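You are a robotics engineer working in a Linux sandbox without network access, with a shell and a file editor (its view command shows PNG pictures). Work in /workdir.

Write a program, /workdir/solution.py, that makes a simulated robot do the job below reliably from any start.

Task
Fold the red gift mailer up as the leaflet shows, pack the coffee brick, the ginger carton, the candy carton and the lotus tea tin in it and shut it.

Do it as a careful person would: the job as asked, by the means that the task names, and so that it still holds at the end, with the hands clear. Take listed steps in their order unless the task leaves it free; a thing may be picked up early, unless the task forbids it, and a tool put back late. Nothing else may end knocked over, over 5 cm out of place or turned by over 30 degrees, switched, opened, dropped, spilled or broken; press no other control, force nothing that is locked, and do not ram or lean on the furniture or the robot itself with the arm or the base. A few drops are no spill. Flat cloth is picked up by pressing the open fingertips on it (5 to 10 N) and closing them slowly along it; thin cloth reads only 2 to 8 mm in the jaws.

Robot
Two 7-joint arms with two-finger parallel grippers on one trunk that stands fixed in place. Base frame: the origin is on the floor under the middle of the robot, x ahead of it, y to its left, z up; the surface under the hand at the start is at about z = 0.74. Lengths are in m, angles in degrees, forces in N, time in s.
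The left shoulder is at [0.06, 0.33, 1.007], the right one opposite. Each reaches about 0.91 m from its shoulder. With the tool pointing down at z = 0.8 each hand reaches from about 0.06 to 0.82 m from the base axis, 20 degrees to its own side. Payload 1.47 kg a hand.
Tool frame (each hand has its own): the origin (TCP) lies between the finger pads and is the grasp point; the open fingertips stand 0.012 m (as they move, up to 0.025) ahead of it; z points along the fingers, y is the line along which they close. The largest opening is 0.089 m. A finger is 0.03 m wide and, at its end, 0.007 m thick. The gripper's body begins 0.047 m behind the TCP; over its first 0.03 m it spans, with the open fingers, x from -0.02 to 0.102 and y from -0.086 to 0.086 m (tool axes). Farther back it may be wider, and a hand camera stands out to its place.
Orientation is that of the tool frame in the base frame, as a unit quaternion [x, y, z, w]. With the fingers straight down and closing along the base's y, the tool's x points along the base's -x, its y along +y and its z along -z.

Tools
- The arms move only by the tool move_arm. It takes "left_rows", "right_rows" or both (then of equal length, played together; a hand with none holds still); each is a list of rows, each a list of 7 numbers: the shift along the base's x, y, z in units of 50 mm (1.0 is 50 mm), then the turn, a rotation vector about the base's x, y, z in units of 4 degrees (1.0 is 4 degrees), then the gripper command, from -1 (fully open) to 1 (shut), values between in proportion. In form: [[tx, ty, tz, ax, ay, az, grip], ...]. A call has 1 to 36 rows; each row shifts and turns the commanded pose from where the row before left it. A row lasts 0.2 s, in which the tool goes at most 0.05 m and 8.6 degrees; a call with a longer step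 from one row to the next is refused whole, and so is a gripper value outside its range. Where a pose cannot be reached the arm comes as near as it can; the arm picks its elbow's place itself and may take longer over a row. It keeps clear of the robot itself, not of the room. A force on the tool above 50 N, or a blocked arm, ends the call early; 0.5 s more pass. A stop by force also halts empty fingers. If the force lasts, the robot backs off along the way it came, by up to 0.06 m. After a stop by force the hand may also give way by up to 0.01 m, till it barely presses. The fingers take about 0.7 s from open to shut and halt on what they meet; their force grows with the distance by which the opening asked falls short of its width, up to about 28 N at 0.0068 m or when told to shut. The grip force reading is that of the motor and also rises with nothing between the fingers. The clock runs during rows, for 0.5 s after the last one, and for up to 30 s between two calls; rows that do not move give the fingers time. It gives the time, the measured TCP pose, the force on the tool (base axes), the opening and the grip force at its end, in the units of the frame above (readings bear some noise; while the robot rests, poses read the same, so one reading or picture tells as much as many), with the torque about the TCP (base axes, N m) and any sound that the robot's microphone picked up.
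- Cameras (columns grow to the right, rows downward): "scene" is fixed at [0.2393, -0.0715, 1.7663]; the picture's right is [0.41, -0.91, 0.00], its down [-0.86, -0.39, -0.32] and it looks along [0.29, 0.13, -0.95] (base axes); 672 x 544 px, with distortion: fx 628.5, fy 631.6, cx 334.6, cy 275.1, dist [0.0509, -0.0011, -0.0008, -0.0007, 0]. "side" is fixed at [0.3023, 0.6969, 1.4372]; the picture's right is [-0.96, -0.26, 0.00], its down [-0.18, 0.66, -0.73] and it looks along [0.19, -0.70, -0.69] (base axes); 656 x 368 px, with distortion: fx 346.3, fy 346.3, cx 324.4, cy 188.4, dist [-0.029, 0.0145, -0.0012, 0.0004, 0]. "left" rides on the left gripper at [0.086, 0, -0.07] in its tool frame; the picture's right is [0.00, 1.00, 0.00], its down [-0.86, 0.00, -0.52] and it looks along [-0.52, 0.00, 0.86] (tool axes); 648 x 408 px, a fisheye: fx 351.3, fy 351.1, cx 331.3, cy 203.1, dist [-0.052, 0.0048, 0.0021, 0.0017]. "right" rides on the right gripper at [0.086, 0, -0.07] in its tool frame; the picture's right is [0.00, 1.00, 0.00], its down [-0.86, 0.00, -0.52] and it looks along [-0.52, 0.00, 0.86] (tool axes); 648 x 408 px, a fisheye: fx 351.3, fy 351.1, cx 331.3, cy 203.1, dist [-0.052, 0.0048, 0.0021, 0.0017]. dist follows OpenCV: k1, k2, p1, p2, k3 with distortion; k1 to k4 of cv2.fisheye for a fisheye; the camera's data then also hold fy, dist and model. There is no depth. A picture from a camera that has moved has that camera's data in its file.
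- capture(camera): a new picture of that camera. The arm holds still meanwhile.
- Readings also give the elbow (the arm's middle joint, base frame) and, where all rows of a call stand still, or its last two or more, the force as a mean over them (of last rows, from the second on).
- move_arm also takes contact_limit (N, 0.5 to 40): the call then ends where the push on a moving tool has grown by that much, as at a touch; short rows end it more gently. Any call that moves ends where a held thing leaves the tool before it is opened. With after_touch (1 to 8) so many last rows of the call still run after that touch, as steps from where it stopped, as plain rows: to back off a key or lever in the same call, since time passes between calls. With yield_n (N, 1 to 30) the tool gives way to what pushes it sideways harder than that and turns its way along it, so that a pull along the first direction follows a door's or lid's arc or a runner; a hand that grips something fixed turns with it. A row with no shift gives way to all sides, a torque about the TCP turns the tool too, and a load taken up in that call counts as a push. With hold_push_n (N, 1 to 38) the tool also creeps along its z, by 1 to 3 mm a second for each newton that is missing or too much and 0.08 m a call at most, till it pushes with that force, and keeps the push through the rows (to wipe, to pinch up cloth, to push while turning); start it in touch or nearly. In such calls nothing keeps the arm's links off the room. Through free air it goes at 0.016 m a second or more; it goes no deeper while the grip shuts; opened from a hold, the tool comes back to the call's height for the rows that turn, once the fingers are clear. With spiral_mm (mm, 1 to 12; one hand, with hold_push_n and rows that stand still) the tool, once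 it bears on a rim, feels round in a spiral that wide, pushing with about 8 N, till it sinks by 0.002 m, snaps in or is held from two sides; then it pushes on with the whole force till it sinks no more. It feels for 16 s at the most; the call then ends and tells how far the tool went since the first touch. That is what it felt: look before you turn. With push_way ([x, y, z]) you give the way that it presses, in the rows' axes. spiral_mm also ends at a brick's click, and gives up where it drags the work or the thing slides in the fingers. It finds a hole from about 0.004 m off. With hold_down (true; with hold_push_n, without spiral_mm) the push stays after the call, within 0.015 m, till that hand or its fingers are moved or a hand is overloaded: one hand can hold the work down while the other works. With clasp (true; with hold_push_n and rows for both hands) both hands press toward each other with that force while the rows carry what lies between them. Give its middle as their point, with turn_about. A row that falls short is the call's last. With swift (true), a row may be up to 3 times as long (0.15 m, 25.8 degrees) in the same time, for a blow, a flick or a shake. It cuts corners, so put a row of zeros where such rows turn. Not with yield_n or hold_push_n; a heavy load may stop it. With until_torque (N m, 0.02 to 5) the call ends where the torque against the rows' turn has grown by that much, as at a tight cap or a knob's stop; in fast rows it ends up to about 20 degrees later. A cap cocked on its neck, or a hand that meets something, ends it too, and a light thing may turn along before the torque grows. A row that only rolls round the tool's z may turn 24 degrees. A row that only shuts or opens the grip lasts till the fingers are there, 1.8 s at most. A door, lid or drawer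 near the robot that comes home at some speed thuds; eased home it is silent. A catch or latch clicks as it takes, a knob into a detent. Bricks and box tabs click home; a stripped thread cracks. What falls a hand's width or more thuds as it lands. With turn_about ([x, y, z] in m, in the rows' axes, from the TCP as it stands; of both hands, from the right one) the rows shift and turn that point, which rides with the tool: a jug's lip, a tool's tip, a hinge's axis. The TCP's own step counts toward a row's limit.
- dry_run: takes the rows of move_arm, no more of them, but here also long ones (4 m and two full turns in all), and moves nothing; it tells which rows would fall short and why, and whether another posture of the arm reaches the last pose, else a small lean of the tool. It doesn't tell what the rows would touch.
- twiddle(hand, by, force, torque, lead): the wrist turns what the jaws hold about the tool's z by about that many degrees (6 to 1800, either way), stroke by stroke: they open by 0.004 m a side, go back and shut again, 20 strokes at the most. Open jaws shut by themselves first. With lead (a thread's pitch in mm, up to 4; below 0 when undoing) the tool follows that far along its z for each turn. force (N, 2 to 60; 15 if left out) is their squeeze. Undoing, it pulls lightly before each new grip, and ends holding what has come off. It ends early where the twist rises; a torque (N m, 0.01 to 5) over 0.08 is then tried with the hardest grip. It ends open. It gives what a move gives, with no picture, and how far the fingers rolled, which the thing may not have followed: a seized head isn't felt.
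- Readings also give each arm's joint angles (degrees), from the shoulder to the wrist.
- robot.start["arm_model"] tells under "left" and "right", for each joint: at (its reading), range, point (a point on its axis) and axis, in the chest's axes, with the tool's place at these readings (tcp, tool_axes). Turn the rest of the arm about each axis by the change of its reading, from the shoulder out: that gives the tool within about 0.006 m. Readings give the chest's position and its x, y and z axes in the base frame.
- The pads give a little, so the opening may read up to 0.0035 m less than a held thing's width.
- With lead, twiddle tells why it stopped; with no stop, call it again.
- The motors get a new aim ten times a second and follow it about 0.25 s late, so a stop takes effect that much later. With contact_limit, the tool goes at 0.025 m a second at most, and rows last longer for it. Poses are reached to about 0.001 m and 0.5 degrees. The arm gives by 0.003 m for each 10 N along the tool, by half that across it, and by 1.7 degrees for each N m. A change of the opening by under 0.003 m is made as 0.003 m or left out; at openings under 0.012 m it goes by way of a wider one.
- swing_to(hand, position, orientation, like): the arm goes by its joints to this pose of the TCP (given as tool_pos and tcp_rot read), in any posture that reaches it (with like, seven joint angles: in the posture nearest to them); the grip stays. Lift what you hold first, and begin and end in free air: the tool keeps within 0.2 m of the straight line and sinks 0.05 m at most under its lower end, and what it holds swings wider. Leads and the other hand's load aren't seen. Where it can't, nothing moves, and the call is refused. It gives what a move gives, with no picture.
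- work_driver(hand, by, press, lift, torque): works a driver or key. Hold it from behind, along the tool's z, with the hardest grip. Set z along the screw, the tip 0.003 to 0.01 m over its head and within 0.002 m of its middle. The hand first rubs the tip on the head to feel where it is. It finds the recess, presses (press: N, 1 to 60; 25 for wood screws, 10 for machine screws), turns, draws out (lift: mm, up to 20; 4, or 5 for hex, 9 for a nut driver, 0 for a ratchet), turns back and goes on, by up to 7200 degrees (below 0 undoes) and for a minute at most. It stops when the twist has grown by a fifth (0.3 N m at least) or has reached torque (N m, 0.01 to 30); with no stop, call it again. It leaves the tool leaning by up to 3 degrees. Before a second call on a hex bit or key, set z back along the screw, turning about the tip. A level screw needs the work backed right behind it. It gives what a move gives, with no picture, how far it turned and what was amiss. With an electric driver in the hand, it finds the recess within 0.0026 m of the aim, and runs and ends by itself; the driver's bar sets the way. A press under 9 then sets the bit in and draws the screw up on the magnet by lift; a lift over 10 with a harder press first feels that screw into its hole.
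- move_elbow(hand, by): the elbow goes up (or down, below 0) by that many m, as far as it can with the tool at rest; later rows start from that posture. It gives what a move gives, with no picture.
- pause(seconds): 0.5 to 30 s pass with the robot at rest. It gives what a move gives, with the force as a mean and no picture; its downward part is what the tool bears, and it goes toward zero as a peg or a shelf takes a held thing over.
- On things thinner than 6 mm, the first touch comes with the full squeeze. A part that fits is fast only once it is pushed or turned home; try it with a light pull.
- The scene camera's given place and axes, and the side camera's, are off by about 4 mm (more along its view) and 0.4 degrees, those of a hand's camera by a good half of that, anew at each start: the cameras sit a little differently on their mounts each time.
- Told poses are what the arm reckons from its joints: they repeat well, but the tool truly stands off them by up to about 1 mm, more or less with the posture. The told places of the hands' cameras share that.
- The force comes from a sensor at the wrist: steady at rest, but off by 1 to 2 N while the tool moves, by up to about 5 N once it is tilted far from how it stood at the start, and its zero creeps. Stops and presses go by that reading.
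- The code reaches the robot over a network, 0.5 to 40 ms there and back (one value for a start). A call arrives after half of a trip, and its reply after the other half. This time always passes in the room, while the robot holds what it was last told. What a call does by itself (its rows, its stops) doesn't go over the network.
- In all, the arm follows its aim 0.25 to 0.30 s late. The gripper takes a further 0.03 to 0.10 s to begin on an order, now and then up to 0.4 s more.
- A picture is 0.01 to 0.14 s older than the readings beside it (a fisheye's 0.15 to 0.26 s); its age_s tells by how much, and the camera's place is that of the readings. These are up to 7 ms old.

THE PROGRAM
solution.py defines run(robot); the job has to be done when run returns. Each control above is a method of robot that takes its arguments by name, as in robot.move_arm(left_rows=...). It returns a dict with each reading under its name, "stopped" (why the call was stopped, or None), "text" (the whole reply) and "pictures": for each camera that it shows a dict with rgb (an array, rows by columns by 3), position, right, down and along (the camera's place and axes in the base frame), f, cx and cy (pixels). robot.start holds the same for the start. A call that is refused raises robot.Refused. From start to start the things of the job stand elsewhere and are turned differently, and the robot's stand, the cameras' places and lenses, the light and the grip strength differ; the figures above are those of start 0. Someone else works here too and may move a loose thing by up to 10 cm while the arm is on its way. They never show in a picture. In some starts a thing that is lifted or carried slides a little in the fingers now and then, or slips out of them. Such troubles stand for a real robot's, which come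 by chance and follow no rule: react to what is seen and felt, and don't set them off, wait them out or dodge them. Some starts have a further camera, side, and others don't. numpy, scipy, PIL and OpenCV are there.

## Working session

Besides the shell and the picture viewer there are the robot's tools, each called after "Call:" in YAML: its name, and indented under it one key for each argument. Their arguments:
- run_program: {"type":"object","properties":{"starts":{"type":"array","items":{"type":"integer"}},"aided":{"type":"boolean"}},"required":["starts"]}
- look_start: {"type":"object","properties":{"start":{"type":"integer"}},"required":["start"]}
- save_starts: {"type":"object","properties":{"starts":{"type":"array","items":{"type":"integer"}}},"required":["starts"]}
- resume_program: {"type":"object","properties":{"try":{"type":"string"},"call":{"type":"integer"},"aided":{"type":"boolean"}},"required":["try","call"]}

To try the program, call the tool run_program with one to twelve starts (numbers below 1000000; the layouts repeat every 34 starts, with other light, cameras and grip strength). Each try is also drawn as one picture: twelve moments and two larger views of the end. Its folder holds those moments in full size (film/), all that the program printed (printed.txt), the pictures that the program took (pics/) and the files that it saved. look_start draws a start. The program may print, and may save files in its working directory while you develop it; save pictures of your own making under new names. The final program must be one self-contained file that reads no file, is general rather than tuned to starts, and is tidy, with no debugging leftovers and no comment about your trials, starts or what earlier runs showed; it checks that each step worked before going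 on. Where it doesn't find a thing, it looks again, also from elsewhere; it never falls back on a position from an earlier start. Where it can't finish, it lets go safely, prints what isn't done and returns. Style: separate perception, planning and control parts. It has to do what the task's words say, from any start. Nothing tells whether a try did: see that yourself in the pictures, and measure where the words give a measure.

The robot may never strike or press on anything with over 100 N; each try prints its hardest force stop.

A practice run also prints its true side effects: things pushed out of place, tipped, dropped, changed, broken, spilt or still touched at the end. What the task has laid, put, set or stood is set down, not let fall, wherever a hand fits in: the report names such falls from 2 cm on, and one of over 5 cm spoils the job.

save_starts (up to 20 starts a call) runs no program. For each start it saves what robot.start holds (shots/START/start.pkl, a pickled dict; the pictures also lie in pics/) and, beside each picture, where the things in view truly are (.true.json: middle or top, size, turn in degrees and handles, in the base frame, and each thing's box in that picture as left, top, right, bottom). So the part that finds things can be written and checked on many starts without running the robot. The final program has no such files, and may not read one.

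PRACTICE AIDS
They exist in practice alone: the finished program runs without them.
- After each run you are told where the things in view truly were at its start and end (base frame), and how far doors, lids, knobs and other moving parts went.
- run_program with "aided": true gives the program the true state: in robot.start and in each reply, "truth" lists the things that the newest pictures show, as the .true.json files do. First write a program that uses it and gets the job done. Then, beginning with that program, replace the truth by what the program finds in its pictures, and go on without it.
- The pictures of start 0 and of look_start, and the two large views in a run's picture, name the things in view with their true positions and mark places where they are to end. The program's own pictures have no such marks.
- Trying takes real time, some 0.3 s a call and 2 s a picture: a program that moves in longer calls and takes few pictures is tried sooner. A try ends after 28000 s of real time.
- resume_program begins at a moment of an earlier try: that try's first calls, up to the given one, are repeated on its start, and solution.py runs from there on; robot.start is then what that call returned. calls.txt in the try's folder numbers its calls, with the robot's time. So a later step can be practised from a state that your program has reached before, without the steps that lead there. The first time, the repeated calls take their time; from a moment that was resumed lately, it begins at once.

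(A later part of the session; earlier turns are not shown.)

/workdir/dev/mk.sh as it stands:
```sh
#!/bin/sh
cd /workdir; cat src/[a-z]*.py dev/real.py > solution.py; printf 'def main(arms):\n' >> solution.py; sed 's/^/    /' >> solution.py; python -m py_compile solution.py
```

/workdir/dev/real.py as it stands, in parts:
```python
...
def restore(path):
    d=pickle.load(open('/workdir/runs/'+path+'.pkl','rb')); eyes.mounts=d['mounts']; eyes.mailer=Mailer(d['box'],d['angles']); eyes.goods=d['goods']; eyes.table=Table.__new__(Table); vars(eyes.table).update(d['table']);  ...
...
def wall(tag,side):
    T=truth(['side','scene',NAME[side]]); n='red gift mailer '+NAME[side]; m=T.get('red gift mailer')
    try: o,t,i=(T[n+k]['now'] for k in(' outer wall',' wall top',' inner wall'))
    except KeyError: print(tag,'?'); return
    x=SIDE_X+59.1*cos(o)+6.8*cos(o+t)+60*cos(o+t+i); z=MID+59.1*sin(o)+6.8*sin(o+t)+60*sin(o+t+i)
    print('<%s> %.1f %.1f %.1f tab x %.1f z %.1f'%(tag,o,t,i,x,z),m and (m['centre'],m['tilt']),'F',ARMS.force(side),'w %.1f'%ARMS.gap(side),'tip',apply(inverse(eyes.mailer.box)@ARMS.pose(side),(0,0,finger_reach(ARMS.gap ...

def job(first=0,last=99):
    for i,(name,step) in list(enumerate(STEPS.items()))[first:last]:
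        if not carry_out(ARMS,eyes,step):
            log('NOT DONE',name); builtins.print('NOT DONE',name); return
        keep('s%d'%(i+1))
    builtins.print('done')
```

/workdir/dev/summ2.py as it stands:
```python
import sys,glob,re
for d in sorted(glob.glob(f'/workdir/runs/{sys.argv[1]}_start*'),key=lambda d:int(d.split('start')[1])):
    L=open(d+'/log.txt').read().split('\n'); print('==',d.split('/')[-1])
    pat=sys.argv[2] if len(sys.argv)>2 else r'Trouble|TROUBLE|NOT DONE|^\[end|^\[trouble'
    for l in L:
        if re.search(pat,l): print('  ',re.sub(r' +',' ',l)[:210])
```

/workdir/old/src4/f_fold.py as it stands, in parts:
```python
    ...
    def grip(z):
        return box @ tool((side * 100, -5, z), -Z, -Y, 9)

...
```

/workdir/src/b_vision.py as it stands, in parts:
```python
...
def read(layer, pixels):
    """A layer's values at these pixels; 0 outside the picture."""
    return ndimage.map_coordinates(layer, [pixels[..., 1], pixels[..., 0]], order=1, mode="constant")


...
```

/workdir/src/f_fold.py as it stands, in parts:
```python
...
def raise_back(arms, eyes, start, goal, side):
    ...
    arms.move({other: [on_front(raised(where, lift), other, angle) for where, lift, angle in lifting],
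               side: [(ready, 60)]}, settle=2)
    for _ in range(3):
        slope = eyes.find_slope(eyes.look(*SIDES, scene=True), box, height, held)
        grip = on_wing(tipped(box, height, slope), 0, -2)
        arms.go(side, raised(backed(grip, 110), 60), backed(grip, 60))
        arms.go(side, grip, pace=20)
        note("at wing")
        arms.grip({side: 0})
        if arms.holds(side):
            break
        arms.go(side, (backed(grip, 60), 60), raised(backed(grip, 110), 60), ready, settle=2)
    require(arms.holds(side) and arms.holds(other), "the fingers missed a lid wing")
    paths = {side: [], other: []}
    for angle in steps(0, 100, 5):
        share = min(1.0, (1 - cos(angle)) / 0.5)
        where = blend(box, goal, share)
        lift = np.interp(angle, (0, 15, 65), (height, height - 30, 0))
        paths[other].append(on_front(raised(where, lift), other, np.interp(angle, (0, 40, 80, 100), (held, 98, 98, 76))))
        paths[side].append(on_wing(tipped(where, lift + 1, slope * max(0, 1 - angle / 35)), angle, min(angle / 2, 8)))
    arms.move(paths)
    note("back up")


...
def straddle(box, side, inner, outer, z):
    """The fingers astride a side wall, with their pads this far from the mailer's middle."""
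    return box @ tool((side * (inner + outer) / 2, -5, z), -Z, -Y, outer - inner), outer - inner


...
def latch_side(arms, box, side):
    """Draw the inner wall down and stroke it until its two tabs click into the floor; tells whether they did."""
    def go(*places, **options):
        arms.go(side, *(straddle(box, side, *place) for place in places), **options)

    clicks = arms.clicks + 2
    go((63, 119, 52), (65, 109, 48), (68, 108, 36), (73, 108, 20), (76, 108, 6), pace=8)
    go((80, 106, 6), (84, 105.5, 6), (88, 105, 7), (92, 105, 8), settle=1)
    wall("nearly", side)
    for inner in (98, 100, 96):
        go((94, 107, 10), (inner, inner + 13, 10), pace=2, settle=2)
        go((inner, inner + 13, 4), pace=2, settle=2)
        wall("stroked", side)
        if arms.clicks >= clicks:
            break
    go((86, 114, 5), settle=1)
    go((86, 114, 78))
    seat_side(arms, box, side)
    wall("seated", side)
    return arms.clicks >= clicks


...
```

```bash
cd /workdir; python dev/summ2.py 065 '^<|Trouble|heard' | sed -E 's/\(\[0\.([0-9]+), (-?)0\.([0-9]+), 0\.([0-9]+)\], ([0-9]+)\)/(\1 \2\3 \4 \/\5)/' | awk '/==/{n=0} {n++; if(n<=12) print}' | cut -c1-150
```

```text
== 065_start3
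   <nearly> 89.5 71.0 103.3 tab x 90.9 z 3.1 (487 -001 742 /0) F [-0.9 1.6 0.5] w 14.8 tip [98.6 -4.5 8.1] clicks 0
   <stroked> 89.5 70.5 104.4 tab x 91.6 z 3.1 (487 -003 741 /0) F [-0.8 4.4 3.8] w 14.4 tip [101.7 -4.8 7.2] clicks 0
   <stroked> 89.6 69.9 105.8 tab x 92.4 z 3.0 (487 -006 742 /0) F [-1.6 4.7 4.9] w 13.6 tip [104.9 -4.6 6.7] clicks 0
   <stroked> 89.6 69.8 106.1 tab x 92.6 z 3.0 (487 -003 742 /0) F [-1.3 2.2 4. ] w 13.6 tip [102.1 -4.4 6.3] clicks 0
   <seated> 89.6 70.1 105.6 tab x 92.4 z 3.0 (487 -002 743 /0) F [0.1 0.3 0.6] w 0.0 tip [99.4 -4.9 77.9] clicks 0
   <nearly> 89.7 73.3 105.7 tab x 95.7 z 2.5 (486 0 742 /0) F [ 0.1 -1.6 0.2] w 13.6 tip [98.7 -4.9 7.7] clicks 0
   <stroked> 89.7 77.9 102.4 tab x 97.0 z 1.9 (486 -002 742 /0) F [0.1 0.8 1.6] w 13.2 tip [104.3 -5.1 3.9] clicks 0
   <stroked> 89.7 79.7 100.6 tab x 96.9 z 1.7 (486 -003 742 /0) F [0.2 3.2 2.4] w 13.6 tip [106.1 -4.6 5. ] clicks 0
   <stroked> 89.6 79.6 99.6 tab x 95.8 z 1.7 (487 -002 742 /0) F [0.3 0.8 1.5] w 13.2 tip [103. -5.3 3.8] clicks 0
   KEYS [('heard', 'click, click')]
    >> 417.0 heard: click, click
== 065_start21
   <nearly> 89.4 71.6 102.2 tab x 90.4 z 3.1 (491 001 742 /0) F [-0.6 0.7 0.2] w 15.5 tip [99. -5.1 8. ] clicks 0
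   <stroked> 89.6 70.3 105.0 tab x 92.0 z 3.0 (491 -002 741 /0) F [-0.6 2.8 4.7] w 14.0 tip [102.6 -4.9 7. ] clicks 0
   <stroked> 89.6 69.7 106.2 tab x 92.6 z 3.0 (491 -003 741 /0) F [-0.2 3.1 3.7] w 13.2 tip [104. -5.1 7. ] clicks 0
   <stroked> 89.7 69.7 106.4 tab x 92.8 z 3.0 (491 -001 741 /0) F [-0.8 1.5 3.7] w 13.2 tip [101.7 -4.5 6.5] clicks 0
   <seated> 89.6 69.8 106.0 tab x 92.5 z 3.0 (49 001 742 /0) F [ 0.5 -0.1 0.6] w 0.0 tip [99.6 -4.6 77.6] clicks 0
   <nearly> 89.7 73.4 105.6 tab x 95.7 z 2.4 (49 002 742 /0) F [ 0.7 -1. 0. ] w 12.7 tip [99.3 -5.1 8.4] clicks 0
   <stroked> 89.7 77.3 103.0 tab x 97.0 z 2.0 (491 0 742 /0) F [0.1 1.7 1.8] w 13.2 tip [104.5 -4.7 4.6] clicks 0
   <stroked> 89.7 79.5 100.8 tab x 96.9 z 1.7 (49 0 742 /0) F [0.7 2.5 1.8] w 13.2 tip [105.1 -4.6 5.1] clicks 0
   <stroked> 89.6 79.8 99.4 tab x 95.8 z 1.7 (49 001 742 /0) F [0.4 0.1 0.5] w 12.7 tip [102.4 -4.8 3.5] clicks 0
   KEYS [('heard', 'click, click')]
    >> 360.8 heard: click, click
== 065_start37
   <nearly> 89.4 71.6 102.2 tab x 90.4 z 3.1 (489 0 742 /0) F [-0.6 1. -0.1] w 15.5 tip [98.4 -5.4 7.9] clicks 0
   <stroked> 89.8 69.6 108.3 tab x 94.7 z 2.9 (489 -002 742 /0) F [-0.3 3.5 2.1] w 13.2 tip [103.7 -5.3 5.1] clicks 0
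   <stroked> 89.8 69.6 108.4 tab x 94.8 z 2.9 (488 -004 742 /0) F [-0.3 4.1 2.4] w 13.2 tip [105.2 -5. 6.1] clicks 0
   <stroked> 89.8 69.6 108.3 tab x 94.7 z 2.9 (489 -001 742 /0) F [-0.3 1.6 0.6] w 12.9 tip [102.5 -5.3 4.7] clicks 0
   <seated> 89.7 69.8 107.8 tab x 94.4 z 2.9 (489 -001 742 /0) F [-0.5 0.3 0.1] w 0.0 tip [99.9 -4.8 77.9] clicks 0
   <nearly> 89.6 69.7 106.3 tab x 92.7 z 3.0 (489 0 743 /0) F [-0.5 -0.4 -0.5] w 13.2 tip [99.2 -4.4 7.7] clicks 0
   <stroked> 89.6 69.7 106.3 tab x 92.7 z 3.0 (488 -003 742 /0) F [-0.9 3.1 1.8] w 13.2 tip [102.6 -4.2 5.7] clicks 0
   <stroked> 89.7 69.7 106.5 tab x 93.0 z 3.0 (488 -005 742 /0) F [0.1 3.9 1.9] w 13.2 tip [105. -5.1 5.7] clicks 0
   <stroked> 89.7 69.7 106.5 tab x 93.0 z 3.0 (488 -003 742 /0) F [-0.5 0.6 2.3] w 13.2 tip [102.2 -4.9 4.6] clicks 0
   <seated> 89.6 69.8 106.1 tab x 92.6 z 3.0 (488 -003 743 /0) F [-0.3 0.4 -0.3] w 0.0 tip [99.7 -5. 77.1] clicks 0
   <nearly> 89.7 69.6 107.6 tab x 94.0 z 2.9 (488 0 743 /0) F [-0.3 -2.6 -0.6] w 11.9 tip [99.8 -4.9 7. ] clicks 0
== 065_start46
   <nearly> 89.4 71.6 102.1 tab x 90.3 z 3.1 (49 -001 742 /0) F [-0.7 0.3 -0.4] w 15.2 tip [97.9 -4.9 7.8] clicks 0
   <stroked> 89.6 70.1 105.4 tab x 92.2 z 3.0 (489 -004 741 /0) F [-1.4 2.5 3.5] w 13.7 tip [101.5 -5.5 7. ] clicks 0
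   <stroked> 89.6 69.9 105.8 tab x 92.4 z 3.0 (49 -007 742 /0) F [-1.7 3.4 2.8] w 13.7 tip [104.4 -4.7 6.9] clicks 0
   <stroked> 89.6 69.8 106.0 tab x 92.5 z 3.0 (49 -005 742 /0) F [-0.6 2.1 2.8] w 13.7 tip [102.1 -4.7 6.1] clicks 0
   <seated> 89.6 70.1 105.5 tab x 92.3 z 3.0 (489 -004 742 /0) F [-0.6 0.2 -0.6] w 0.0 tip [99.3 -4.9 78.5] clicks 0
   <nearly> 89.8 73.8 105.3 tab x 95.8 z 2.4 (489 -003 742 /0) F [-0.3 -0.9 -0.7] w 14.1 tip [99.3 -5.4 7.7] clicks 0
   <stroked> 89.7 76.8 102.3 tab x 95.7 z 2.0 (489 -004 742 /0) F [-0.5 0.4 -0.2] w 13.7 tip [103.9 -4.5 4.5] clicks 0
   <stroked> 89.7 79.5 100.9 tab x 97.0 z 1.7 (489 -005 742 /0) F [-0.3 2.6 1.2] w 14.1 tip [106.5 -5.2 3.8] clicks 0
   <stroked> 89.6 79.5 99.7 tab x 95.8 z 1.7 (489 -004 742 /0) F [-0.5 0. -0.2] w 13.7 tip [102.3 -4.6 4.1] clicks 0
   KEYS [('heard', 'click, click')]
    >> 398.3 heard: click, click
== 065_start54
   <nearly> 89.5 71.2 103.0 tab x 90.8 z 3.1 (49 -001 742 /0) F [-0.1 0.4 -0.7] w 15.2 tip [98.8 -5.3 7.4] clicks 0
   <stroked> 89.5 70.4 104.7 tab x 91.8 z 3.1 (49 -004 741 /0) F [-0.6 2.8 2.8] w 14.4 tip [102.5 -5.1 6.7] clicks 0
   <stroked> 89.6 70.1 105.3 tab x 92.1 z 3.0 (49 -006 741 /0) F [-0.1 4.5 1.7] w 13.6 tip [105.2 -5.3 6.6] clicks 0
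   <stroked> 89.6 70.0 105.5 tab x 92.2 z 3.0 (49 -003 741 /0) F [-0.4 2.1 2.7] w 13.6 tip [101.3 -5.5 6.6] clicks 0
   <seated> 89.6 70.3 105.0 tab x 92.0 z 3.0 (49 0 742 /0) F [ 0.1 -0.1 -0.4] w 0.0 tip [99.5 -5.2 77.7] clicks 0
   <nearly> 89.7 73.8 105.3 tab x 95.8 z 2.4 (49 0 742 /0) F [ 0. -0.2 -0.6] w 14.1 tip [98.7 -4.7 7.9] clicks 0
   <stroked> 89.7 78.1 101.8 tab x 96.5 z 1.9 (49 -001 742 /0) F [-0. 0.9 0.1] w 14.1 tip [104. -4.7 3.8] clicks 0
   KEYS [('heard', 'click, click')]
    >> 360.4 heard: click, click
   <stroked> 89.7 80.4 99.9 tab x 96.9 z 1.6 (489 -002 741 /0) F [0.4 2.8 1.5] w 14.4 tip [105.7 -5.3 4.9] clicks 2
   <seated> 89.5 91.4 87.9 tab x 95.8 z 0.4 (49 -001 742 /0) F [ 0. -0.4 -0.4] w 0.0 tip [100.3 -4.8 78.4] clicks 2
== 065_start55
   <nearly> 89.2 73.6 98.6 tab x 88.7 z 3.1 (487 002 742 /0) F [ 0. -1. 0.3] w 16.6 tip [98.1 -5.3 7.7] clicks 0
   <stroked> 89.5 70.4 104.7 tab x 91.8 z 3.1 (487 -001 741 /0) F [-0.7 2.1 3.1] w 14.1 tip [102.8 -5. 6.6] clicks 0
   <stroked> 89.6 69.9 105.9 tab x 92.5 z 3.0 (487 -002 742 /0) F [-1.1 3.1 3.2] w 13.1 tip [104. -5.1 6.9] clicks 0
   <stroked> 89.6 69.8 106.1 tab x 92.6 z 3.0 (487 001 742 /0) F [-1.7 1.3 4.1] w 13.1 tip [101.8 -4.7 6.4] clicks 0
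   <seated> 51.0 47.2 63.0 tab x 82.7 z 73.3 (486 001 742 /0) F [-0.1 0. 0.3] w 0.0 tip [99.7 -4.7 77.7] clicks 0
   <nearly> 89.5 70.4 104.5 tab x 91.6 z 3.1 (486 003 743 /1) F [-0.4 -2.6 -0.4] w 14.4 tip [98.7 -4.9 8.1] clicks 0
   <stroked> 89.6 69.7 106.4 tab x 92.9 z 3.0 (486 -001 742 /0) F [0.2 2.8 2.5] w 13.1 tip [104. -4.6 5.3] clicks 0
   <stroked> 89.6 69.7 106.5 tab x 93.0 z 3.0 (486 -002 742 /0) F [0.2 2.8 2. ] w 13.1 tip [104.5 -4.8 5.9] clicks 0
   <stroked> 89.6 69.7 106.4 tab x 92.9 z 3.0 (486 0 742 /0) F [-0.1 0.4 1.7] w 13.1 tip [102.2 -5. 4. ] clicks 0
   <seated> 50.6 45.9 63.1 tab x 83.8 z 74.7 (486 0 742 /0) F [-0.3 0.3 0.5] w 0.0 tip [99.1 -5.1 77.2] clicks 0
   <nearly> 89.8 72.3 106.7 tab x 95.8 z 2.6 (486 003 743 /1) F [ 0. -2.7 -0.6] w 14.1 tip [99.1 -4.8 7.5] clicks 0
== 065_start60
   <nearly> 89.3 72.5 100.5 tab x 89.5 z 3.1 (487 -003 742 /0) F [-0.3 0.7 -0.4] w 16.1 tip [98.4 -5.1 7.9] clicks 0
   <stroked> 89.5 70.8 103.8 tab x 91.2 z 3.1 (487 -006 741 /0) F [-1.4 2.2 3.4] w 14.3 tip [102.2 -5.3 7.1] clicks 0
   <stroked> 89.7 77.3 103.0 tab x 97.0 z 2.0 (487 -005 742 /0) F [-0.8 2.5 1. ] w 13.2 tip [105.9 -4.9 5. ] clicks 0
   <stroked> 89.7 77.4 101.7 tab x 95.7 z 2.0 (487 -004 742 /0) F [-0.5 0. -0.2] w 12.3 tip [102.5 -4.9 4.1] clicks 0
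   KEYS [('heard', 'click, click')]
    >> 353.5 heard: click, click
   <seated> 89.5 92.9 86.4 tab x 95.8 z 0.2 (487 -004 742 /0) F [-0.2 0. -0.4] w 0.0 tip [99.5 -5.2 77.5] clicks 2
   <nearly> 89.3 73.2 99.3 tab x 89.0 z 3.1 (487 -001 742 /0) F [-0.3 -1.3 -0.2] w 16.7 tip [-97.2 -4.2 8.2] clicks 2
   <stroked> 89.5 70.7 103.9 tab x 91.3 z 3.1 (486 002 742 /0) F [-0.3 -6.3 1.9] w 14.3 tip [-101. -5.6 6.6] clicks 2
   <stroked> 89.6 69.7 106.2 tab x 92.6 z 3.0 (486 004 742 /0) F [-0.5 -3.9 2.9] w 13.2 tip [-104.1 -5.8 5.9] clicks 2
   <stroked> 89.7 69.7 106.3 tab x 92.7 z 3.0 (486 003 742 /0) F [-0.3 0.7 2.5] w 13.2 tip [-102.4 -5.3 5. ] clicks 2
== 065_start61
   <nearly> 89.4 71.2 102.9 tab x 90.7 z 3.1 (488 0 742 /0) F [ 0.1 -1.7 -0.6] w 15.2 tip [98.4 -5.9 8. ] clicks 0
   <stroked> 89.8 69.7 107.7 tab x 94.2 z 2.9 (488 -003 742 /0) F [-0.1 2.3 1.9] w 12.8 tip [103.8 -5.2 4.9] clicks 0
   <stroked> 89.8 69.7 107.8 tab x 94.3 z 2.9 (487 -004 742 /0) F [-0.1 3. 2.1] w 13.2 tip [105.2 -5.2 6. ] clicks 0
   <stroked> 89.8 69.7 107.7 tab x 94.2 z 2.9 (487 -002 742 /0) F [0.1 0.1 0.5] w 12.3 tip [102.2 -5.3 4.5] clicks 0
   <seated> 89.7 69.9 107.2 tab x 93.9 z 2.9 (488 -002 742 /0) F [ 0. -0.3 0.1] w 0.0 tip [99.4 -5.3 78.3] clicks 0
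   <nearly> 89.8 72.5 106.5 tab x 95.8 z 2.5 (488 0 743 /1) F [-0.1 -2.2 -0.3] w 14.1 tip [99. -4.9 7.8] clicks 0
   <stroked> 89.7 74.6 104.4 tab x 95.7 z 2.3 (487 -002 742 /0) F [0.3 0.1 0.4] w 14.1 tip [104. -5.3 3.9] clicks 0
   <stroked> 89.7 77.5 102.8 tab x 97.0 z 2.0 (487 -003 741 /0) F [0.5 1.6 1.1] w 14.1 tip [106.2 -4.6 3.5] clicks 0
   <stroked> 89.6 77.4 101.7 tab x 95.7 z 2.0 (487 -002 742 /0) F [ 0.4 -0.3 0.2] w 14.1 tip [102.3 -4.6 3.7] clicks 0
   KEYS [('heard', 'click, click')]
    >> 371.4 heard: click, click
== 065_start62
   <nearly> 89.8 69.4 109.3 tab x 95.6 z 2.9 (488 003 742 /0) F [-0.2 -1.2 -0.5] w 14.0 tip [98.5 -4.5 7.7] clicks 0
   <stroked> 89.9 69.4 109.2 tab x 95.5 z 2.9 (488 001 742 /0) F [0.2 2.4 1.8] w 14.4 tip [104.4 -5.1 5.3] clicks 0
   <stroked> 89.8 69.6 108.4 tab x 94.8 z 2.9 (488 0 742 /0) F [-0.2 3. 2.4] w 14.4 tip [104.9 -5. 6.4] clicks 0
   <stroked> 89.7 69.7 107.0 tab x 93.5 z 3.0 (488 001 742 /0) F [0.1 2. 1.6] w 14.4 tip [102.2 -4.6 5.1] clicks 0
   <seated> 50.3 44.3 63.7 tab x 84.8 z 75.8 (488 002 742 /0) F [ 0.3 -0.3 0.1] w 0.0 tip [98.7 -4.8 77.6] clicks 0
   <nearly> 89.7 69.6 107.0 tab x 93.4 z 3.0 (488 003 743 /0) F [ 0.1 -1.6 -0.3] w 12.9 tip [99.1 -5.2 7.4] clicks 0
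   <stroked> 89.8 69.6 107.8 tab x 94.2 z 2.9 (487 -001 742 /0) F [0.5 2.8 1.7] w 12.5 tip [103.9 -5. 5.6] clicks 0
   <stroked> 89.8 69.6 108.0 tab x 94.4 z 2.9 (487 -002 742 /0) F [0.2 2.9 2. ] w 12.5 tip [105.2 -4.7 6.1] clicks 0
   <stroked> 89.7 69.6 107.4 tab x 93.8 z 3.0 (488 0 742 /0) F [0.1 0.8 2.4] w 12.5 tip [102.3 -4.4 4.8] clicks 0
   <seated> 49.0 44.3 63.7 tab x 86.5 z 76.2 (487 0 742 /0) F [ 0.1 -0.1 0.2] w 0.0 tip [99.4 -5.2 77.8] clicks 0
   <nearly> 89.7 69.6 107.3 tab x 93.7 z 3.0 (487 002 743 /0) F [-0.4 -2.5 -0.6] w 12.5 tip [99.7 -4.9 7.5] clicks 0
== 065_start63
   <nearly> 89.2 74.3 97.3 tab x 88.0 z 3.1 (49 002 742 /0) F [-0.3 -0.6 0.4] w 17.5 tip [97.9 -5.8 8.1] clicks 0
   <stroked> 89.5 70.9 103.6 tab x 91.1 z 3.1 (489 -001 741 /0) F [-1.4 2.9 4.1] w 14.7 tip [102.6 -5.9 7.2] clicks 0
   <stroked> 89.5 70.4 104.6 tab x 91.7 z 3.1 (49 -002 741 /0) F [-1.5 3.4 4.1] w 14.0 tip [103.8 -5.7 7.1] clicks 0
   <stroked> 89.6 70.3 104.9 tab x 91.9 z 3.0 (49 0 741 /0) F [-1.6 0.7 4.2] w 14.0 tip [101.2 -4.5 6.6] clicks 0
   <seated> 50.8 50.1 62.1 tab x 82.0 z 71.4 (489 001 742 /0) F [-0.4 0.5 -0.1] w 0.0 tip [99.1 -4.7 78.7] clicks 0
   <nearly> 89.8 73.4 105.6 tab x 95.7 z 2.4 (489 002 742 /0) F [-0.4 -0.9 -0.6] w 14.0 tip [98.8 -4.9 8.7] clicks 0
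   <stroked> 89.7 77.5 101.6 tab x 95.7 z 2.0 (489 001 742 /0) F [-0.3 0.9 0.3] w 14.0 tip [103.9 -4.8 4. ] clicks 0
   <stroked> 89.7 79.8 100.5 tab x 96.9 z 1.7 (49 0 741 /0) F [-0.6 3. 1.4] w 14.3 tip [106.3 -4.5 4.4] clicks 0
   <stroked> 89.6 79.7 99.5 tab x 95.8 z 1.7 (489 001 741 /0) F [-0.3 0.4 -0.1] w 14.0 tip [102.5 -5.1 3.8] clicks 0
   KEYS [('heard', 'click, click')]
    >> 373.8 heard: click, click
```

```bash
cd /workdir && python - <<'EOF'
s=open('src/f_fold.py').read()
a=s.index('    for inner in (98, 100, 96):'); b=s.index('    go((86, 114, 5), settle=1)')
s=s[:a]+'''    arms.grip({side: 0})
    wall("pinched", side)
    arms.go(side, straddle(box, side, 100, 109, 9)[0], pace=4, settle=1)
    wall("drawn", side)
    go((98, 112, 9), settle=3)
    wall("eased", side)
    go((99, 113, 3), pace=2, settle=2)
    wall("stroked", side)
'''+s[b:]
s=s.replace('''    go((86, 114, 78))
''','''    wall("opened", side)
    go((86, 114, 78))
''')
open('src/f_fold.py','w').write(s)
EOF
for s in 62 63 55 37; do t=$(grep 'KEPT s2' runs/065_start$s/log.txt | cut -d' ' -f3); echo $s $t $(grep " $t s" runs/065_start$s/calls.txt | tr '\n' ';'); done
sh dev/mk.sh <<'EOF'
restore('065_start62/s2'); job(2,4)
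EOF
```

```text
62 294.9 211 294.9 s swing_to;212 294.9 s capture;213 294.9 s capture;
63 286.8 198 286.8 s swing_to;199 286.8 s capture;200 286.8 s capture;
55 282.6 198 282.6 s swing_to;
37 356.4 261 356.4 s swing_to;262 356.4 s capture;
```

```bash
cd /workdir; ls; ls src; wc -l src/*; tail -20 solution.py
```

```text
__pycache__
dev
old
pics
runs
shots
solution.py
src
start0
view
a_geometry.py
b_vision.py
c_control.py
d_goods.py
e_blank.py
f_fold.py
f_pack.py
g_lid.py
h_job.py
  209 src/a_geometry.py
  518 src/b_vision.py
  176 src/c_control.py
  198 src/d_goods.py
  125 src/e_blank.py
  409 src/f_fold.py
   87 src/f_pack.py
  142 src/g_lid.py
   41 src/h_job.py
 1905 total
        for v in V: REC.append(dict(cam=v.camera,pic=v.lens,hands={s:self.arms.pose(s) for s in SIDES},gaps={s:self.arms.gap(s) for s in SIDES},truth=dict(LAST),t=self.arms.reading['time']))
    return V
Eyes.look=_rec; RECORD=True
def dump(name='survey.pkl'):
    import pickle; pickle.dump(REC,open(name,'wb'))
def wall(tag,side):
    T=truth(['side','scene',NAME[side]]); n='red gift mailer '+NAME[side]; m=T.get('red gift mailer')
    try: o,t,i=(T[n+k]['now'] for k in(' outer wall',' wall top',' inner wall'))
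    except KeyError: print(tag,'?'); return
    x=SIDE_X+59.1*cos(o)+6.8*cos(o+t)+60*cos(o+t+i); z=MID+59.1*sin(o)+6.8*sin(o+t)+60*sin(o+t+i)
    print('<%s> %.1f %.1f %.1f tab x %.1f z %.1f'%(tag,o,t,i,x,z),m and (m['centre'],m['tilt']),'F',ARMS.force(side),'w %.1f'%ARMS.gap(side),'tip',apply(inverse(eyes.mailer.box)@ARMS.pose(side),(0,0,finger_reach(ARMS.gap(side)))),'clicks',ARMS.clicks)

def job(first=0,last=99):
    for i,(name,step) in list(enumerate(STEPS.items()))[first:last]:
        if not carry_out(ARMS,eyes,step):
            log('NOT DONE',name); builtins.print('NOT DONE',name); return
        keep('s%d'%(i+1))
    builtins.print('done')
def main(arms):
    restore('065_start62/s2'); job(2,4)
```

```bash
cd /workdir; cat src/f_fold.py
```

```text
# ======================================================================================
# Planning: folding the tray
# ======================================================================================

SET_TIME = 6.0
HANGING = on_table(430, 0, -90)
HELD = 88.0
WALLS = {"front": 6, "back": 6, "lid": 5}


def before(box, side):
    """A hand's place for looking at the mailer from the front."""
    return box @ tool((side * 220, -90, 230), leaning(side * 22), -Y)


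def beside(box, side):
    """A hand's place for looking down on the mailer from its side."""
    return box @ tool((side * 230, -10, 260), leaning(side * 40), -side * X)


def ear_pinch(side):
    return tool((side * (EAR_X + 13), -89, MID), -side * X, -Y, CARD)


def wall_pinch(side, wide):
    """A grip on the flat front wall from its free edge; a wide one leans away from the other hand."""
    if wide:
        return tool((side * 58, -91, MID), (-side * sin(24), cos(24), 0), -side * X, CARD)
    return tool((side * 28, -91, MID), Y, -side * X, CARD)


def wing_pinch(side):
    return tool((side * 112, 200, MID), (-side * cos(12), -sin(12), 0), Y, CARD)


def on_front(box, side, angle, wide=False):
    return box @ folded("front", {"front": angle}) @ wall_pinch(side, wide)


def lift_ear(arms, box, side):
    """Catch a front ear's edge with one pad and bend the ear up, while the other hand holds the blank down."""
    def pad(x, z, lean=4.0):
        return box @ tool((side * x, -86, z), leaning(side * lean), -Y, 60, (0, -side * 30)), 60

    def holder(z):
        return box @ tool((-side * 45, -86, z), leaning(-side * 20), -Y, 0, (0, side * 4.4)), 0

    other = -side
    arms.move({other: [holder(40)], side: [pad(162, 40)]})
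    arms.move({other: [holder(5)], side: [pad(162, 2)]}, pace=12, settle=1)
    arms.press(other, 16)
    free, x, z = arms.force(side), 162.0, 2.0
    while (arms.force(side) - free)[2] < 0.6 and z > -3:
        z -= 0.8
        arms.go(side, pad(x, z), settle=2)
    while side * (arms.force(side) - free) @ box[:3, 0] < 5.5:
        x -= 1.5
        if x < 140:
            raise Trouble("the pad missed the ear's edge")
        arms.go(side, pad(x, z), settle=2)
    edge = apply(inverse(box) @ arms.pose(side), (0, -side * 30, finger_reach(60))) * (side, 1, 1)
    load = edge[0] - x
    arms.go(side, *(pad(edge[0] - EAR_LENGTH * (1 - cos(a)) - load * cos(a),
                        z + (edge[2] - z) * min(1, a / 10) + (EAR_LENGTH - load) * sin(a), 4 + a / 4)
                    for a in steps(0, 42, 2)), settle=1)
    arms.go(side, pad(165, 36, 14), pace=12)


def pinch_ear(arms, box, side):
    def ramp(x, z):
        return box @ tool((side * x, -86, z), leaning(side * 35), -Y, 40, (0, -side * 20)), 40

    grip = box @ folded(("front ear", side), {("front ear", side): 55}) @ ear_pinch(side)
    arms.go(side, ramp(165, 12))
    arms.go(side, ramp(163, 5), ramp(118, 5), (grip, 14), pace=7)
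    arms.pinch([side], "a front ear")


def raise_front(arms, box, near, side):
    def on_ear(angle):
        return box @ folded(("front ear", side), {("front ear", side): 55, "front": angle}) @ ear_pinch(side)

    other = -side
    arms.lift_off(other)
    arms.go(other, (backed(on_front(box, other, 80), 110), 30))
    arms.go(side, *map(on_ear, steps(0, 64, 5)))
    note("wall up")
    arms.go(other, backed(on_front(box, other, 64), 50), on_front(box, other, 64), pace=20)
    arms.pinch([other], "the front wall")
    note("handover")
    arms.grip({side: 30})
    arms.go(side, on_ear(64) @ shift(x=55, z=-20))

    def flatten(x, y, z=18):
        return box @ tool((side * x, y, z), leaning(side * 10), -Y, 0, (15, 0)), 0

    arms.move({other: [on_front(box, other, a) for a in (72, 80, 88)], side: [flatten(160, 0, 90), flatten(145, -15, 50), flatten(145, -15)]})
    arms.go(side, flatten(147, -60), flatten(145, -82), pace=14)
    note("ear flat")
    arms.go(side, flatten(147, -50), flatten(200, -30, 110))
    arms.go(other, on_front(near, other, 88), pace=20)
    arms.go(other, *(on_front(near, other, a) for a in steps(88, 140, 6)))
    arms.wait(SET_TIME)
    note("front over")
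    arms.go(other, *(on_front(near, other, a) for a in steps(140, 84, 8)))


def raise_back(arms, eyes, start, goal, side):
    """Let the blank hang by its front wall, take a wing and fold the back wall while setting it down at the goal."""
    def on_wing(where, angle, lead):
        return where @ folded("lid", {"back": angle, "lid": lead}) @ wing_pinch(side)

    other, box, height, held = -side, HANGING, 210, 60
    ready = box @ tool((side * 230, 150, 290), leaning(side * 40), Y)
    arms.go(side, ready @ turn(Z, side * -170), ready @ turn(Z, side * -85), ready)
    lifting = ((start, 3, 70), (start, 20, held), (start, 90, held), (box, height, held))
    arms.move({other: [on_front(raised(where, lift), other, angle) for where, lift, angle in lifting],
               side: [(ready, 60)]}, settle=2)
    for _ in range(3):
        slope = eyes.find_slope(eyes.look(*SIDES, scene=True), box, height, held)
        grip = on_wing(tipped(box, height, slope), 0, -2)
        arms.go(side, raised(backed(grip, 110), 60), backed(grip, 60))
        arms.go(side, grip, pace=20)
        note("at wing")
        arms.grip({side: 0})
        if arms.holds(side):
            break
        arms.go(side, (backed(grip, 60), 60), raised(backed(grip, 110), 60), ready, settle=2)
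    require(arms.holds(side) and arms.holds(other), "the fingers missed a lid wing")
    paths = {side: [], other: []}
    for angle in steps(0, 100, 5):
        share = min(1.0, (1 - cos(angle)) / 0.5)
        where = blend(box, goal, share)
        lift = np.interp(angle, (0, 15, 65), (height, height - 30, 0))
        paths[other].append(on_front(raised(where, lift), other, np.interp(angle, (0, 40, 80, 100), (held, 98, 98, 76))))
        paths[side].append(on_wing(tipped(where, lift + 1, slope * max(0, 1 - angle / 35)), angle, min(angle / 2, 8)))
    arms.move(paths)
    note("back up")


def set_back(arms, box, side):
    """Bend the back wall well past upright so that it stays up; the lid is bent back out of the way."""
    def on_wing(angle, slope):
        return box @ folded("lid", {"back": angle, "lid": slope - angle}) @ wing_pinch(side)

    other = -side
    arms.go(side, on_wing(106, 115), on_wing(112, 122))
    arms.grip({other: 24})
    clear = backed(on_front(box, other, 76), 50)
    arms.go(other, clear, *(shift(*box[:3, :3] @ (other * x, -30, z)) @ clear for x, z in ((30, 0), (130, 20))))
    arms.go(side, *(on_wing(a, np.interp(a, (112, 122, 146), (122, 130, 108))) for a in steps(112, 146, 4)))
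    arms.wait(SET_TIME)
    note("back over",['scene','side'])
    arms.go(side, *(on_wing(a, np.interp(a, (110, 146), (84, 108))) for a in steps(146, 110, 8)))
    arms.grip({side: 60})
    arms.go(side, backed(on_wing(100, 78), 70))
    note("released",['scene','side'])


def take_front(arms, box, side):
    """Pinch the standing front wall from above."""
    grip = on_front(box, side, HELD - 4, True)
    arms.go(side, (backed(grip, 55), 45))
    arms.go(side, grip, pace=25)
    arms.pinch([side], "the front wall")
    arms.go(side, on_front(box, side, HELD, True))


def leave(arms, side, gap=30):
    arms.grip({side: gap})
    arms.go(side, backed(arms.aim[side], 65))


def fold_ears(arms, box, side):
    """Sweep a fingertip round the two ears of one side while the other hand holds the front wall."""
    def back(angle):
        z = np.interp(angle, (-25, 50, 140), (20, 34, 26))
        tip = apply(folded(("back ear", side), {"back": 80, ("back ear", side): angle}), (side * 146, 81, 0))
        return box @ tool((tip[0], tip[1], z), leaning(side * 48), -Y, 0, (np.interp(angle, (60, 110), (15, -15)), 0)), 0

    def front(angle, z=20):
        tip = apply(folded(("front ear", side), {"front": HELD, ("front ear", side): angle}), (side * 146, -80, 0))
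        return box @ tool((tip[0], tip[1], z), leaning(side * 12), -Y, 0, (np.interp(angle, (60, 110), (-15, 15)), side * 7)), 0

    def outside(waypoint, x, z):
        return shift(*box[:3, :3] @ (side * x, 0, z)) @ waypoint[0], 0

    arms.go(side, outside(back(-25), 70, 70), outside(back(-25), 10, 10), back(-25))
    arms.go(side, *map(back, steps(-25, 158, 10)))
    arms.wait(3)
    note("back ear",['side','scene'])
    arms.go(side, *map(back, steps(158, 60, 20)), outside(back(60), 60, 60), outside(front(-35), 30, 70), front(-35))
    arms.go(side, *map(front, steps(-35, 158, 10)))
    arms.wait(3)
    note("front ear")
    arms.go(side, *map(front, steps(158, 70, 20)), front(70, 90))
    note("ears",['side','scene'])


def take_back(arms, box, side, angle, goal):
    """Pinch a back ear and draw the back wall up by it."""
    grip = box @ tool((side * (EAR_X + 1), 33, 30), -Z, -Y, CARD)
    arms.go(side, (raised(grip, 60), 40), settle=1)
    arms.go(side, grip, pace=25)
    arms.pinch([side], "a back ear")
    crease = apply(box, (0, WALL_Y, MID))
    arms.go(side, *(turn(box[:3, 0], (goal - angle) * share, crease) @ grip for share in (0.5, 1)), pace=5, settle=1)


def take_ears(arms, box, side):
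    """Pinch both ears of one side together."""
    grip = box @ tool((side * EAR_X, 0, 21), -Z, -Y, CARD)
    arms.go(side, (raised(grip, 65), 40), settle=1)
    arms.go(side, grip, pace=25, settle=1)
    arms.grip({side: 12})
    arms.pinch([side], "the ears")


def square_walls(arms, eyes, side):
    """Push the pinched ears down, which draws the front and back walls upright."""
    angles = eyes.mailer.angles
    for _ in range(4):
        lacking = min(87.5 - (angles["front"] + angles["back"]) / 2, 90 - max(angles["front"], angles["back"]))
        if lacking < 1.5:
            break
        arms.go(side, raised(arms.aim[side], -0.9 * lacking - 1), pace=4, settle=1)
        note("pushed")
        expected = {wall: angles[wall] + 0.8 * lacking for wall in ("front", "back")}
        angles = eyes.find_mailer(eyes.look(*SIDES, scene=True), {"front": 4, "back": 4, "lid": 3}, expected).angles
    arms.relax(side)
    note("relaxed", ["side", "scene"])


def straddle(box, side, inner, outer, z):
    """The fingers astride a side wall, with their pads this far from the mailer's middle."""
    return box @ tool((side * (inner + outer) / 2, -5, z), -Z, -Y, outer - inner), outer - inner


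def roll_side(arms, box, side):
    """Tilt the mailer to get a finger under a side wall, raise the wall and roll it over the ears."""
    def finger(x, z, lean, gap=0.0, y=-12.0):
        """The finger nearer the mailer's middle, placed by the back of its tip."""
        return box @ tool((side * x, y, z), leaning(side * lean), -Y, gap, (0, side * (gap / 2 + 7))), gap

    def under(angle):
        return finger(SIDE_X + 102 * cos(angle), 102 * sin(angle), np.interp(angle, (20, 90), (50, 15)))

    def over(angle):
        lean, gap = np.interp(angle, (0, 70), (15, 0)), np.interp(angle, (10, 70), (0, 56))
        return finger(SIDE_X - 4 - 43 * sin(angle), 62 + 43 * cos(angle), lean, gap, -5)

    def tilted(angle):
        return box @ turn(Y, -side * angle, -side * SIDE_X * X) @ inverse(box) @ holding

    other = -side
    holding = arms.aim[other]
    arms.move({other: [tilted(3), tilted(9)], side: [finger(260, 90, 35), finger(255, 25, 50)]})
    arms.go(side, finger(245, 16, 50), finger(208, 16, 50), pace=20)
    note("under")
    arms.move({other: [tilted(a) for a in (6, 3, 1, 0)], side: [under(a) for a in (16, 24, 30, 36)]})
    arms.go(side, *map(under, steps(36, 90, 8)), *map(over, steps(0, 90, 10)))
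    note("over")


def regather_side(arms, box, side):
    """Get the fingers round a side wall that has sprung part way open, and stand it up."""
    def swung(angle):
        pose, gap = straddle(box, side, 63, 119, 62)
        return box @ turn(Y, side * angle, side * SIDE_X * X) @ inverse(box) @ pose, gap

    arms.go(side, straddle(box, side, 80, 136, 110), (backed(swung(45)[0], 45), 56))
    arms.go(side, *map(swung, (45, 30, 15, 0)), pace=15)


def latch_side(arms, box, side):
    """Draw the inner wall down and stroke it until its two tabs click into the floor; tells whether they did."""
    def go(*places, **options):
        arms.go(side, *(straddle(box, side, *place) for place in places), **options)

    clicks = arms.clicks + 2
    go((63, 119, 52), (65, 109, 48), (68, 108, 36), (73, 108, 20), (76, 108, 6), pace=8)
    go((80, 106, 6), (84, 105.5, 6), (88, 105, 7), (92, 105, 8), settle=1)
    wall("nearly", side)
    arms.grip({side: 0})
    wall("pinched", side)
    arms.go(side, straddle(box, side, 100, 109, 9)[0], pace=4, settle=1)
    wall("drawn", side)
    go((98, 112, 9), settle=3)
    wall("eased", side)
    go((99, 113, 3), pace=2, settle=2)
    wall("stroked", side)
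    go((86, 114, 5), settle=1)
    wall("opened", side)
    go((86, 114, 78))
    seat_side(arms, box, side)
    wall("seated", side)
    return arms.clicks >= clicks


def seat_side(arms, box, side):
    """Press on a rolled wall's top until its tabs are home."""
    def tip(z):
        return box @ tool((side * 99, -5, z), -Z, -Y), 0

    arms.go(side, tip(78), tip(70), settle=2)
    free, z = arms.force(side), 62
    while (arms.force(side) - free)[2] < 22 and z > 44:
        z -= 3
        arms.go(side, tip(z), pace=4, settle=1)
    arms.go(side, tip(78))


def fold_side(arms, box, side):
    roll_side(arms, box, side)
    for _ in range(3):
        if latch_side(arms, box, side):
            return
        regather_side(arms, box, side)
    raise Trouble("the tabs of a side wall did not click home")


def on_side(box, side, z=32):
    return box @ tool((side * 100, -5, z), -Z, -Y, 9)


def take_side(arms, box, side):
    """Pinch a finished side wall from above."""
    arms.go(side, (on_side(box, side, 78), 30), settle=1)
    arms.go(side, on_side(box, side), pace=25)
    arms.pinch([side], "a side wall", 9)


def look_over(arms, eyes, loose, expected=None):
    """Stand back with both hands and see how the mailer stands."""
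    box = eyes.mailer.box
    arms.stand({LEFT: beside(box, LEFT), RIGHT: before(box, RIGHT)})
    views = eyes.look(*SIDES, scene=True)
    eyes.find_mailer(views, loose, expected)
    return views


def rolled(side):
    return {(panel, side): 90 for panel in ("outer", "strip", "inner", "front ear", "back ear")}


def stand_walls(arms, eyes):
    lay_blank(arms, eyes)
    keep("laid")
    box = eyes.mailer.box
    arms.stand({LEFT: FACING @ tool((-200, 420, 200), -Z, -Y)}, ELBOW_WIDE)
    arms.stand({RIGHT: FACING @ tool((200, 420, 200), -Z, -Y)})
    lift_ear(arms, box, RIGHT)
    note("ear lifted")
    pinch_ear(arms, box, RIGHT)
    note("ear pinched")
    near = min(box, TRAY, key=lambda place: place[0, 3])
    raise_front(arms, box, near, RIGHT)
    raise_back(arms, eyes, near, TRAY, RIGHT)
    set_back(arms, TRAY, RIGHT)
    arms.go(RIGHT, raised(arms.aim[RIGHT], 40))
    eyes.mailer = Mailer(TRAY @ shift(y=-12), {"front": 77, "back": 75, "lid": -10})
    look_over(arms, eyes, {"front": 8, "back": 8, "lid": 10, ("front ear", RIGHT): 10})
    require(min(eyes.mailer.angles["front"], eyes.mailer.angles["back"]) > 55, "a wall did not stay up")


def turn_ears_in(arms, eyes):
    box = eyes.mailer.box
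    take_front(arms, box, LEFT)
    fold_ears(arms, box, RIGHT)
    arms.stand({RIGHT: beside(box, RIGHT)})
    take_front(arms, box, RIGHT)
    leave(arms, LEFT)
    fold_ears(arms, box, LEFT)
    leave(arms, RIGHT)
    ears = [(ear, side) for ear in ("front ear", "back ear") for side in SIDES]
    views = look_over(arms, eyes, {**WALLS, **dict.fromkeys(ears, 4)}, {"front": 80, "back": 68, **dict.fromkeys(ears, 86)})
    note("ears done", ["side", "scene"])
    require(all(likeliest(views, eyes.mailer, ear, (86, 20, 0)) == 86 for ear in ears), "an ear did not stay in")


def fold_right_side(arms, eyes):
    mailer = eyes.mailer
    take_back(arms, mailer.box, RIGHT, mailer.angles["back"], mailer.angles["front"] + 1)
    note("back taken", ["side", "scene"])
    box = eyes.find_mailer(eyes.look(*SIDES, scene=True), WALLS, {"back": mailer.angles["front"]}).box
    take_ears(arms, box, LEFT)
    note("ears pinched", ["side", "scene"])
    leave(arms, RIGHT)
    arms.stand({RIGHT: beside(box, RIGHT)})
    square_walls(arms, eyes, LEFT)
    fold_side(arms, eyes.mailer.box, RIGHT)
    eyes.mailer.angles.update(rolled(RIGHT), front=89, back=89)


def fold_left_side(arms, eyes):
    box = eyes.mailer.box
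    take_side(arms, box, RIGHT)
    leave(arms, LEFT)
    fold_side(arms, box, LEFT)
    eyes.mailer = Mailer(PACKING, {**eyes.mailer.angles, **rolled(LEFT)})
    arms.go(RIGHT, on_side(PACKING, RIGHT), pace=15, settle=1)
    leave(arms, RIGHT)
    arms.stand({side: before(PACKING, side) for side in SIDES})
    views = eyes.look(*SIDES, scene=True)
    mailer = eyes.find_mailer(views, {"lid": 8})
    note("tray", ["side", "scene"])
    require(all(likeliest(views, mailer, ("outer", side), (90, 45, 10)) == 90 for side in SIDES), "a side wall sprang open")
```

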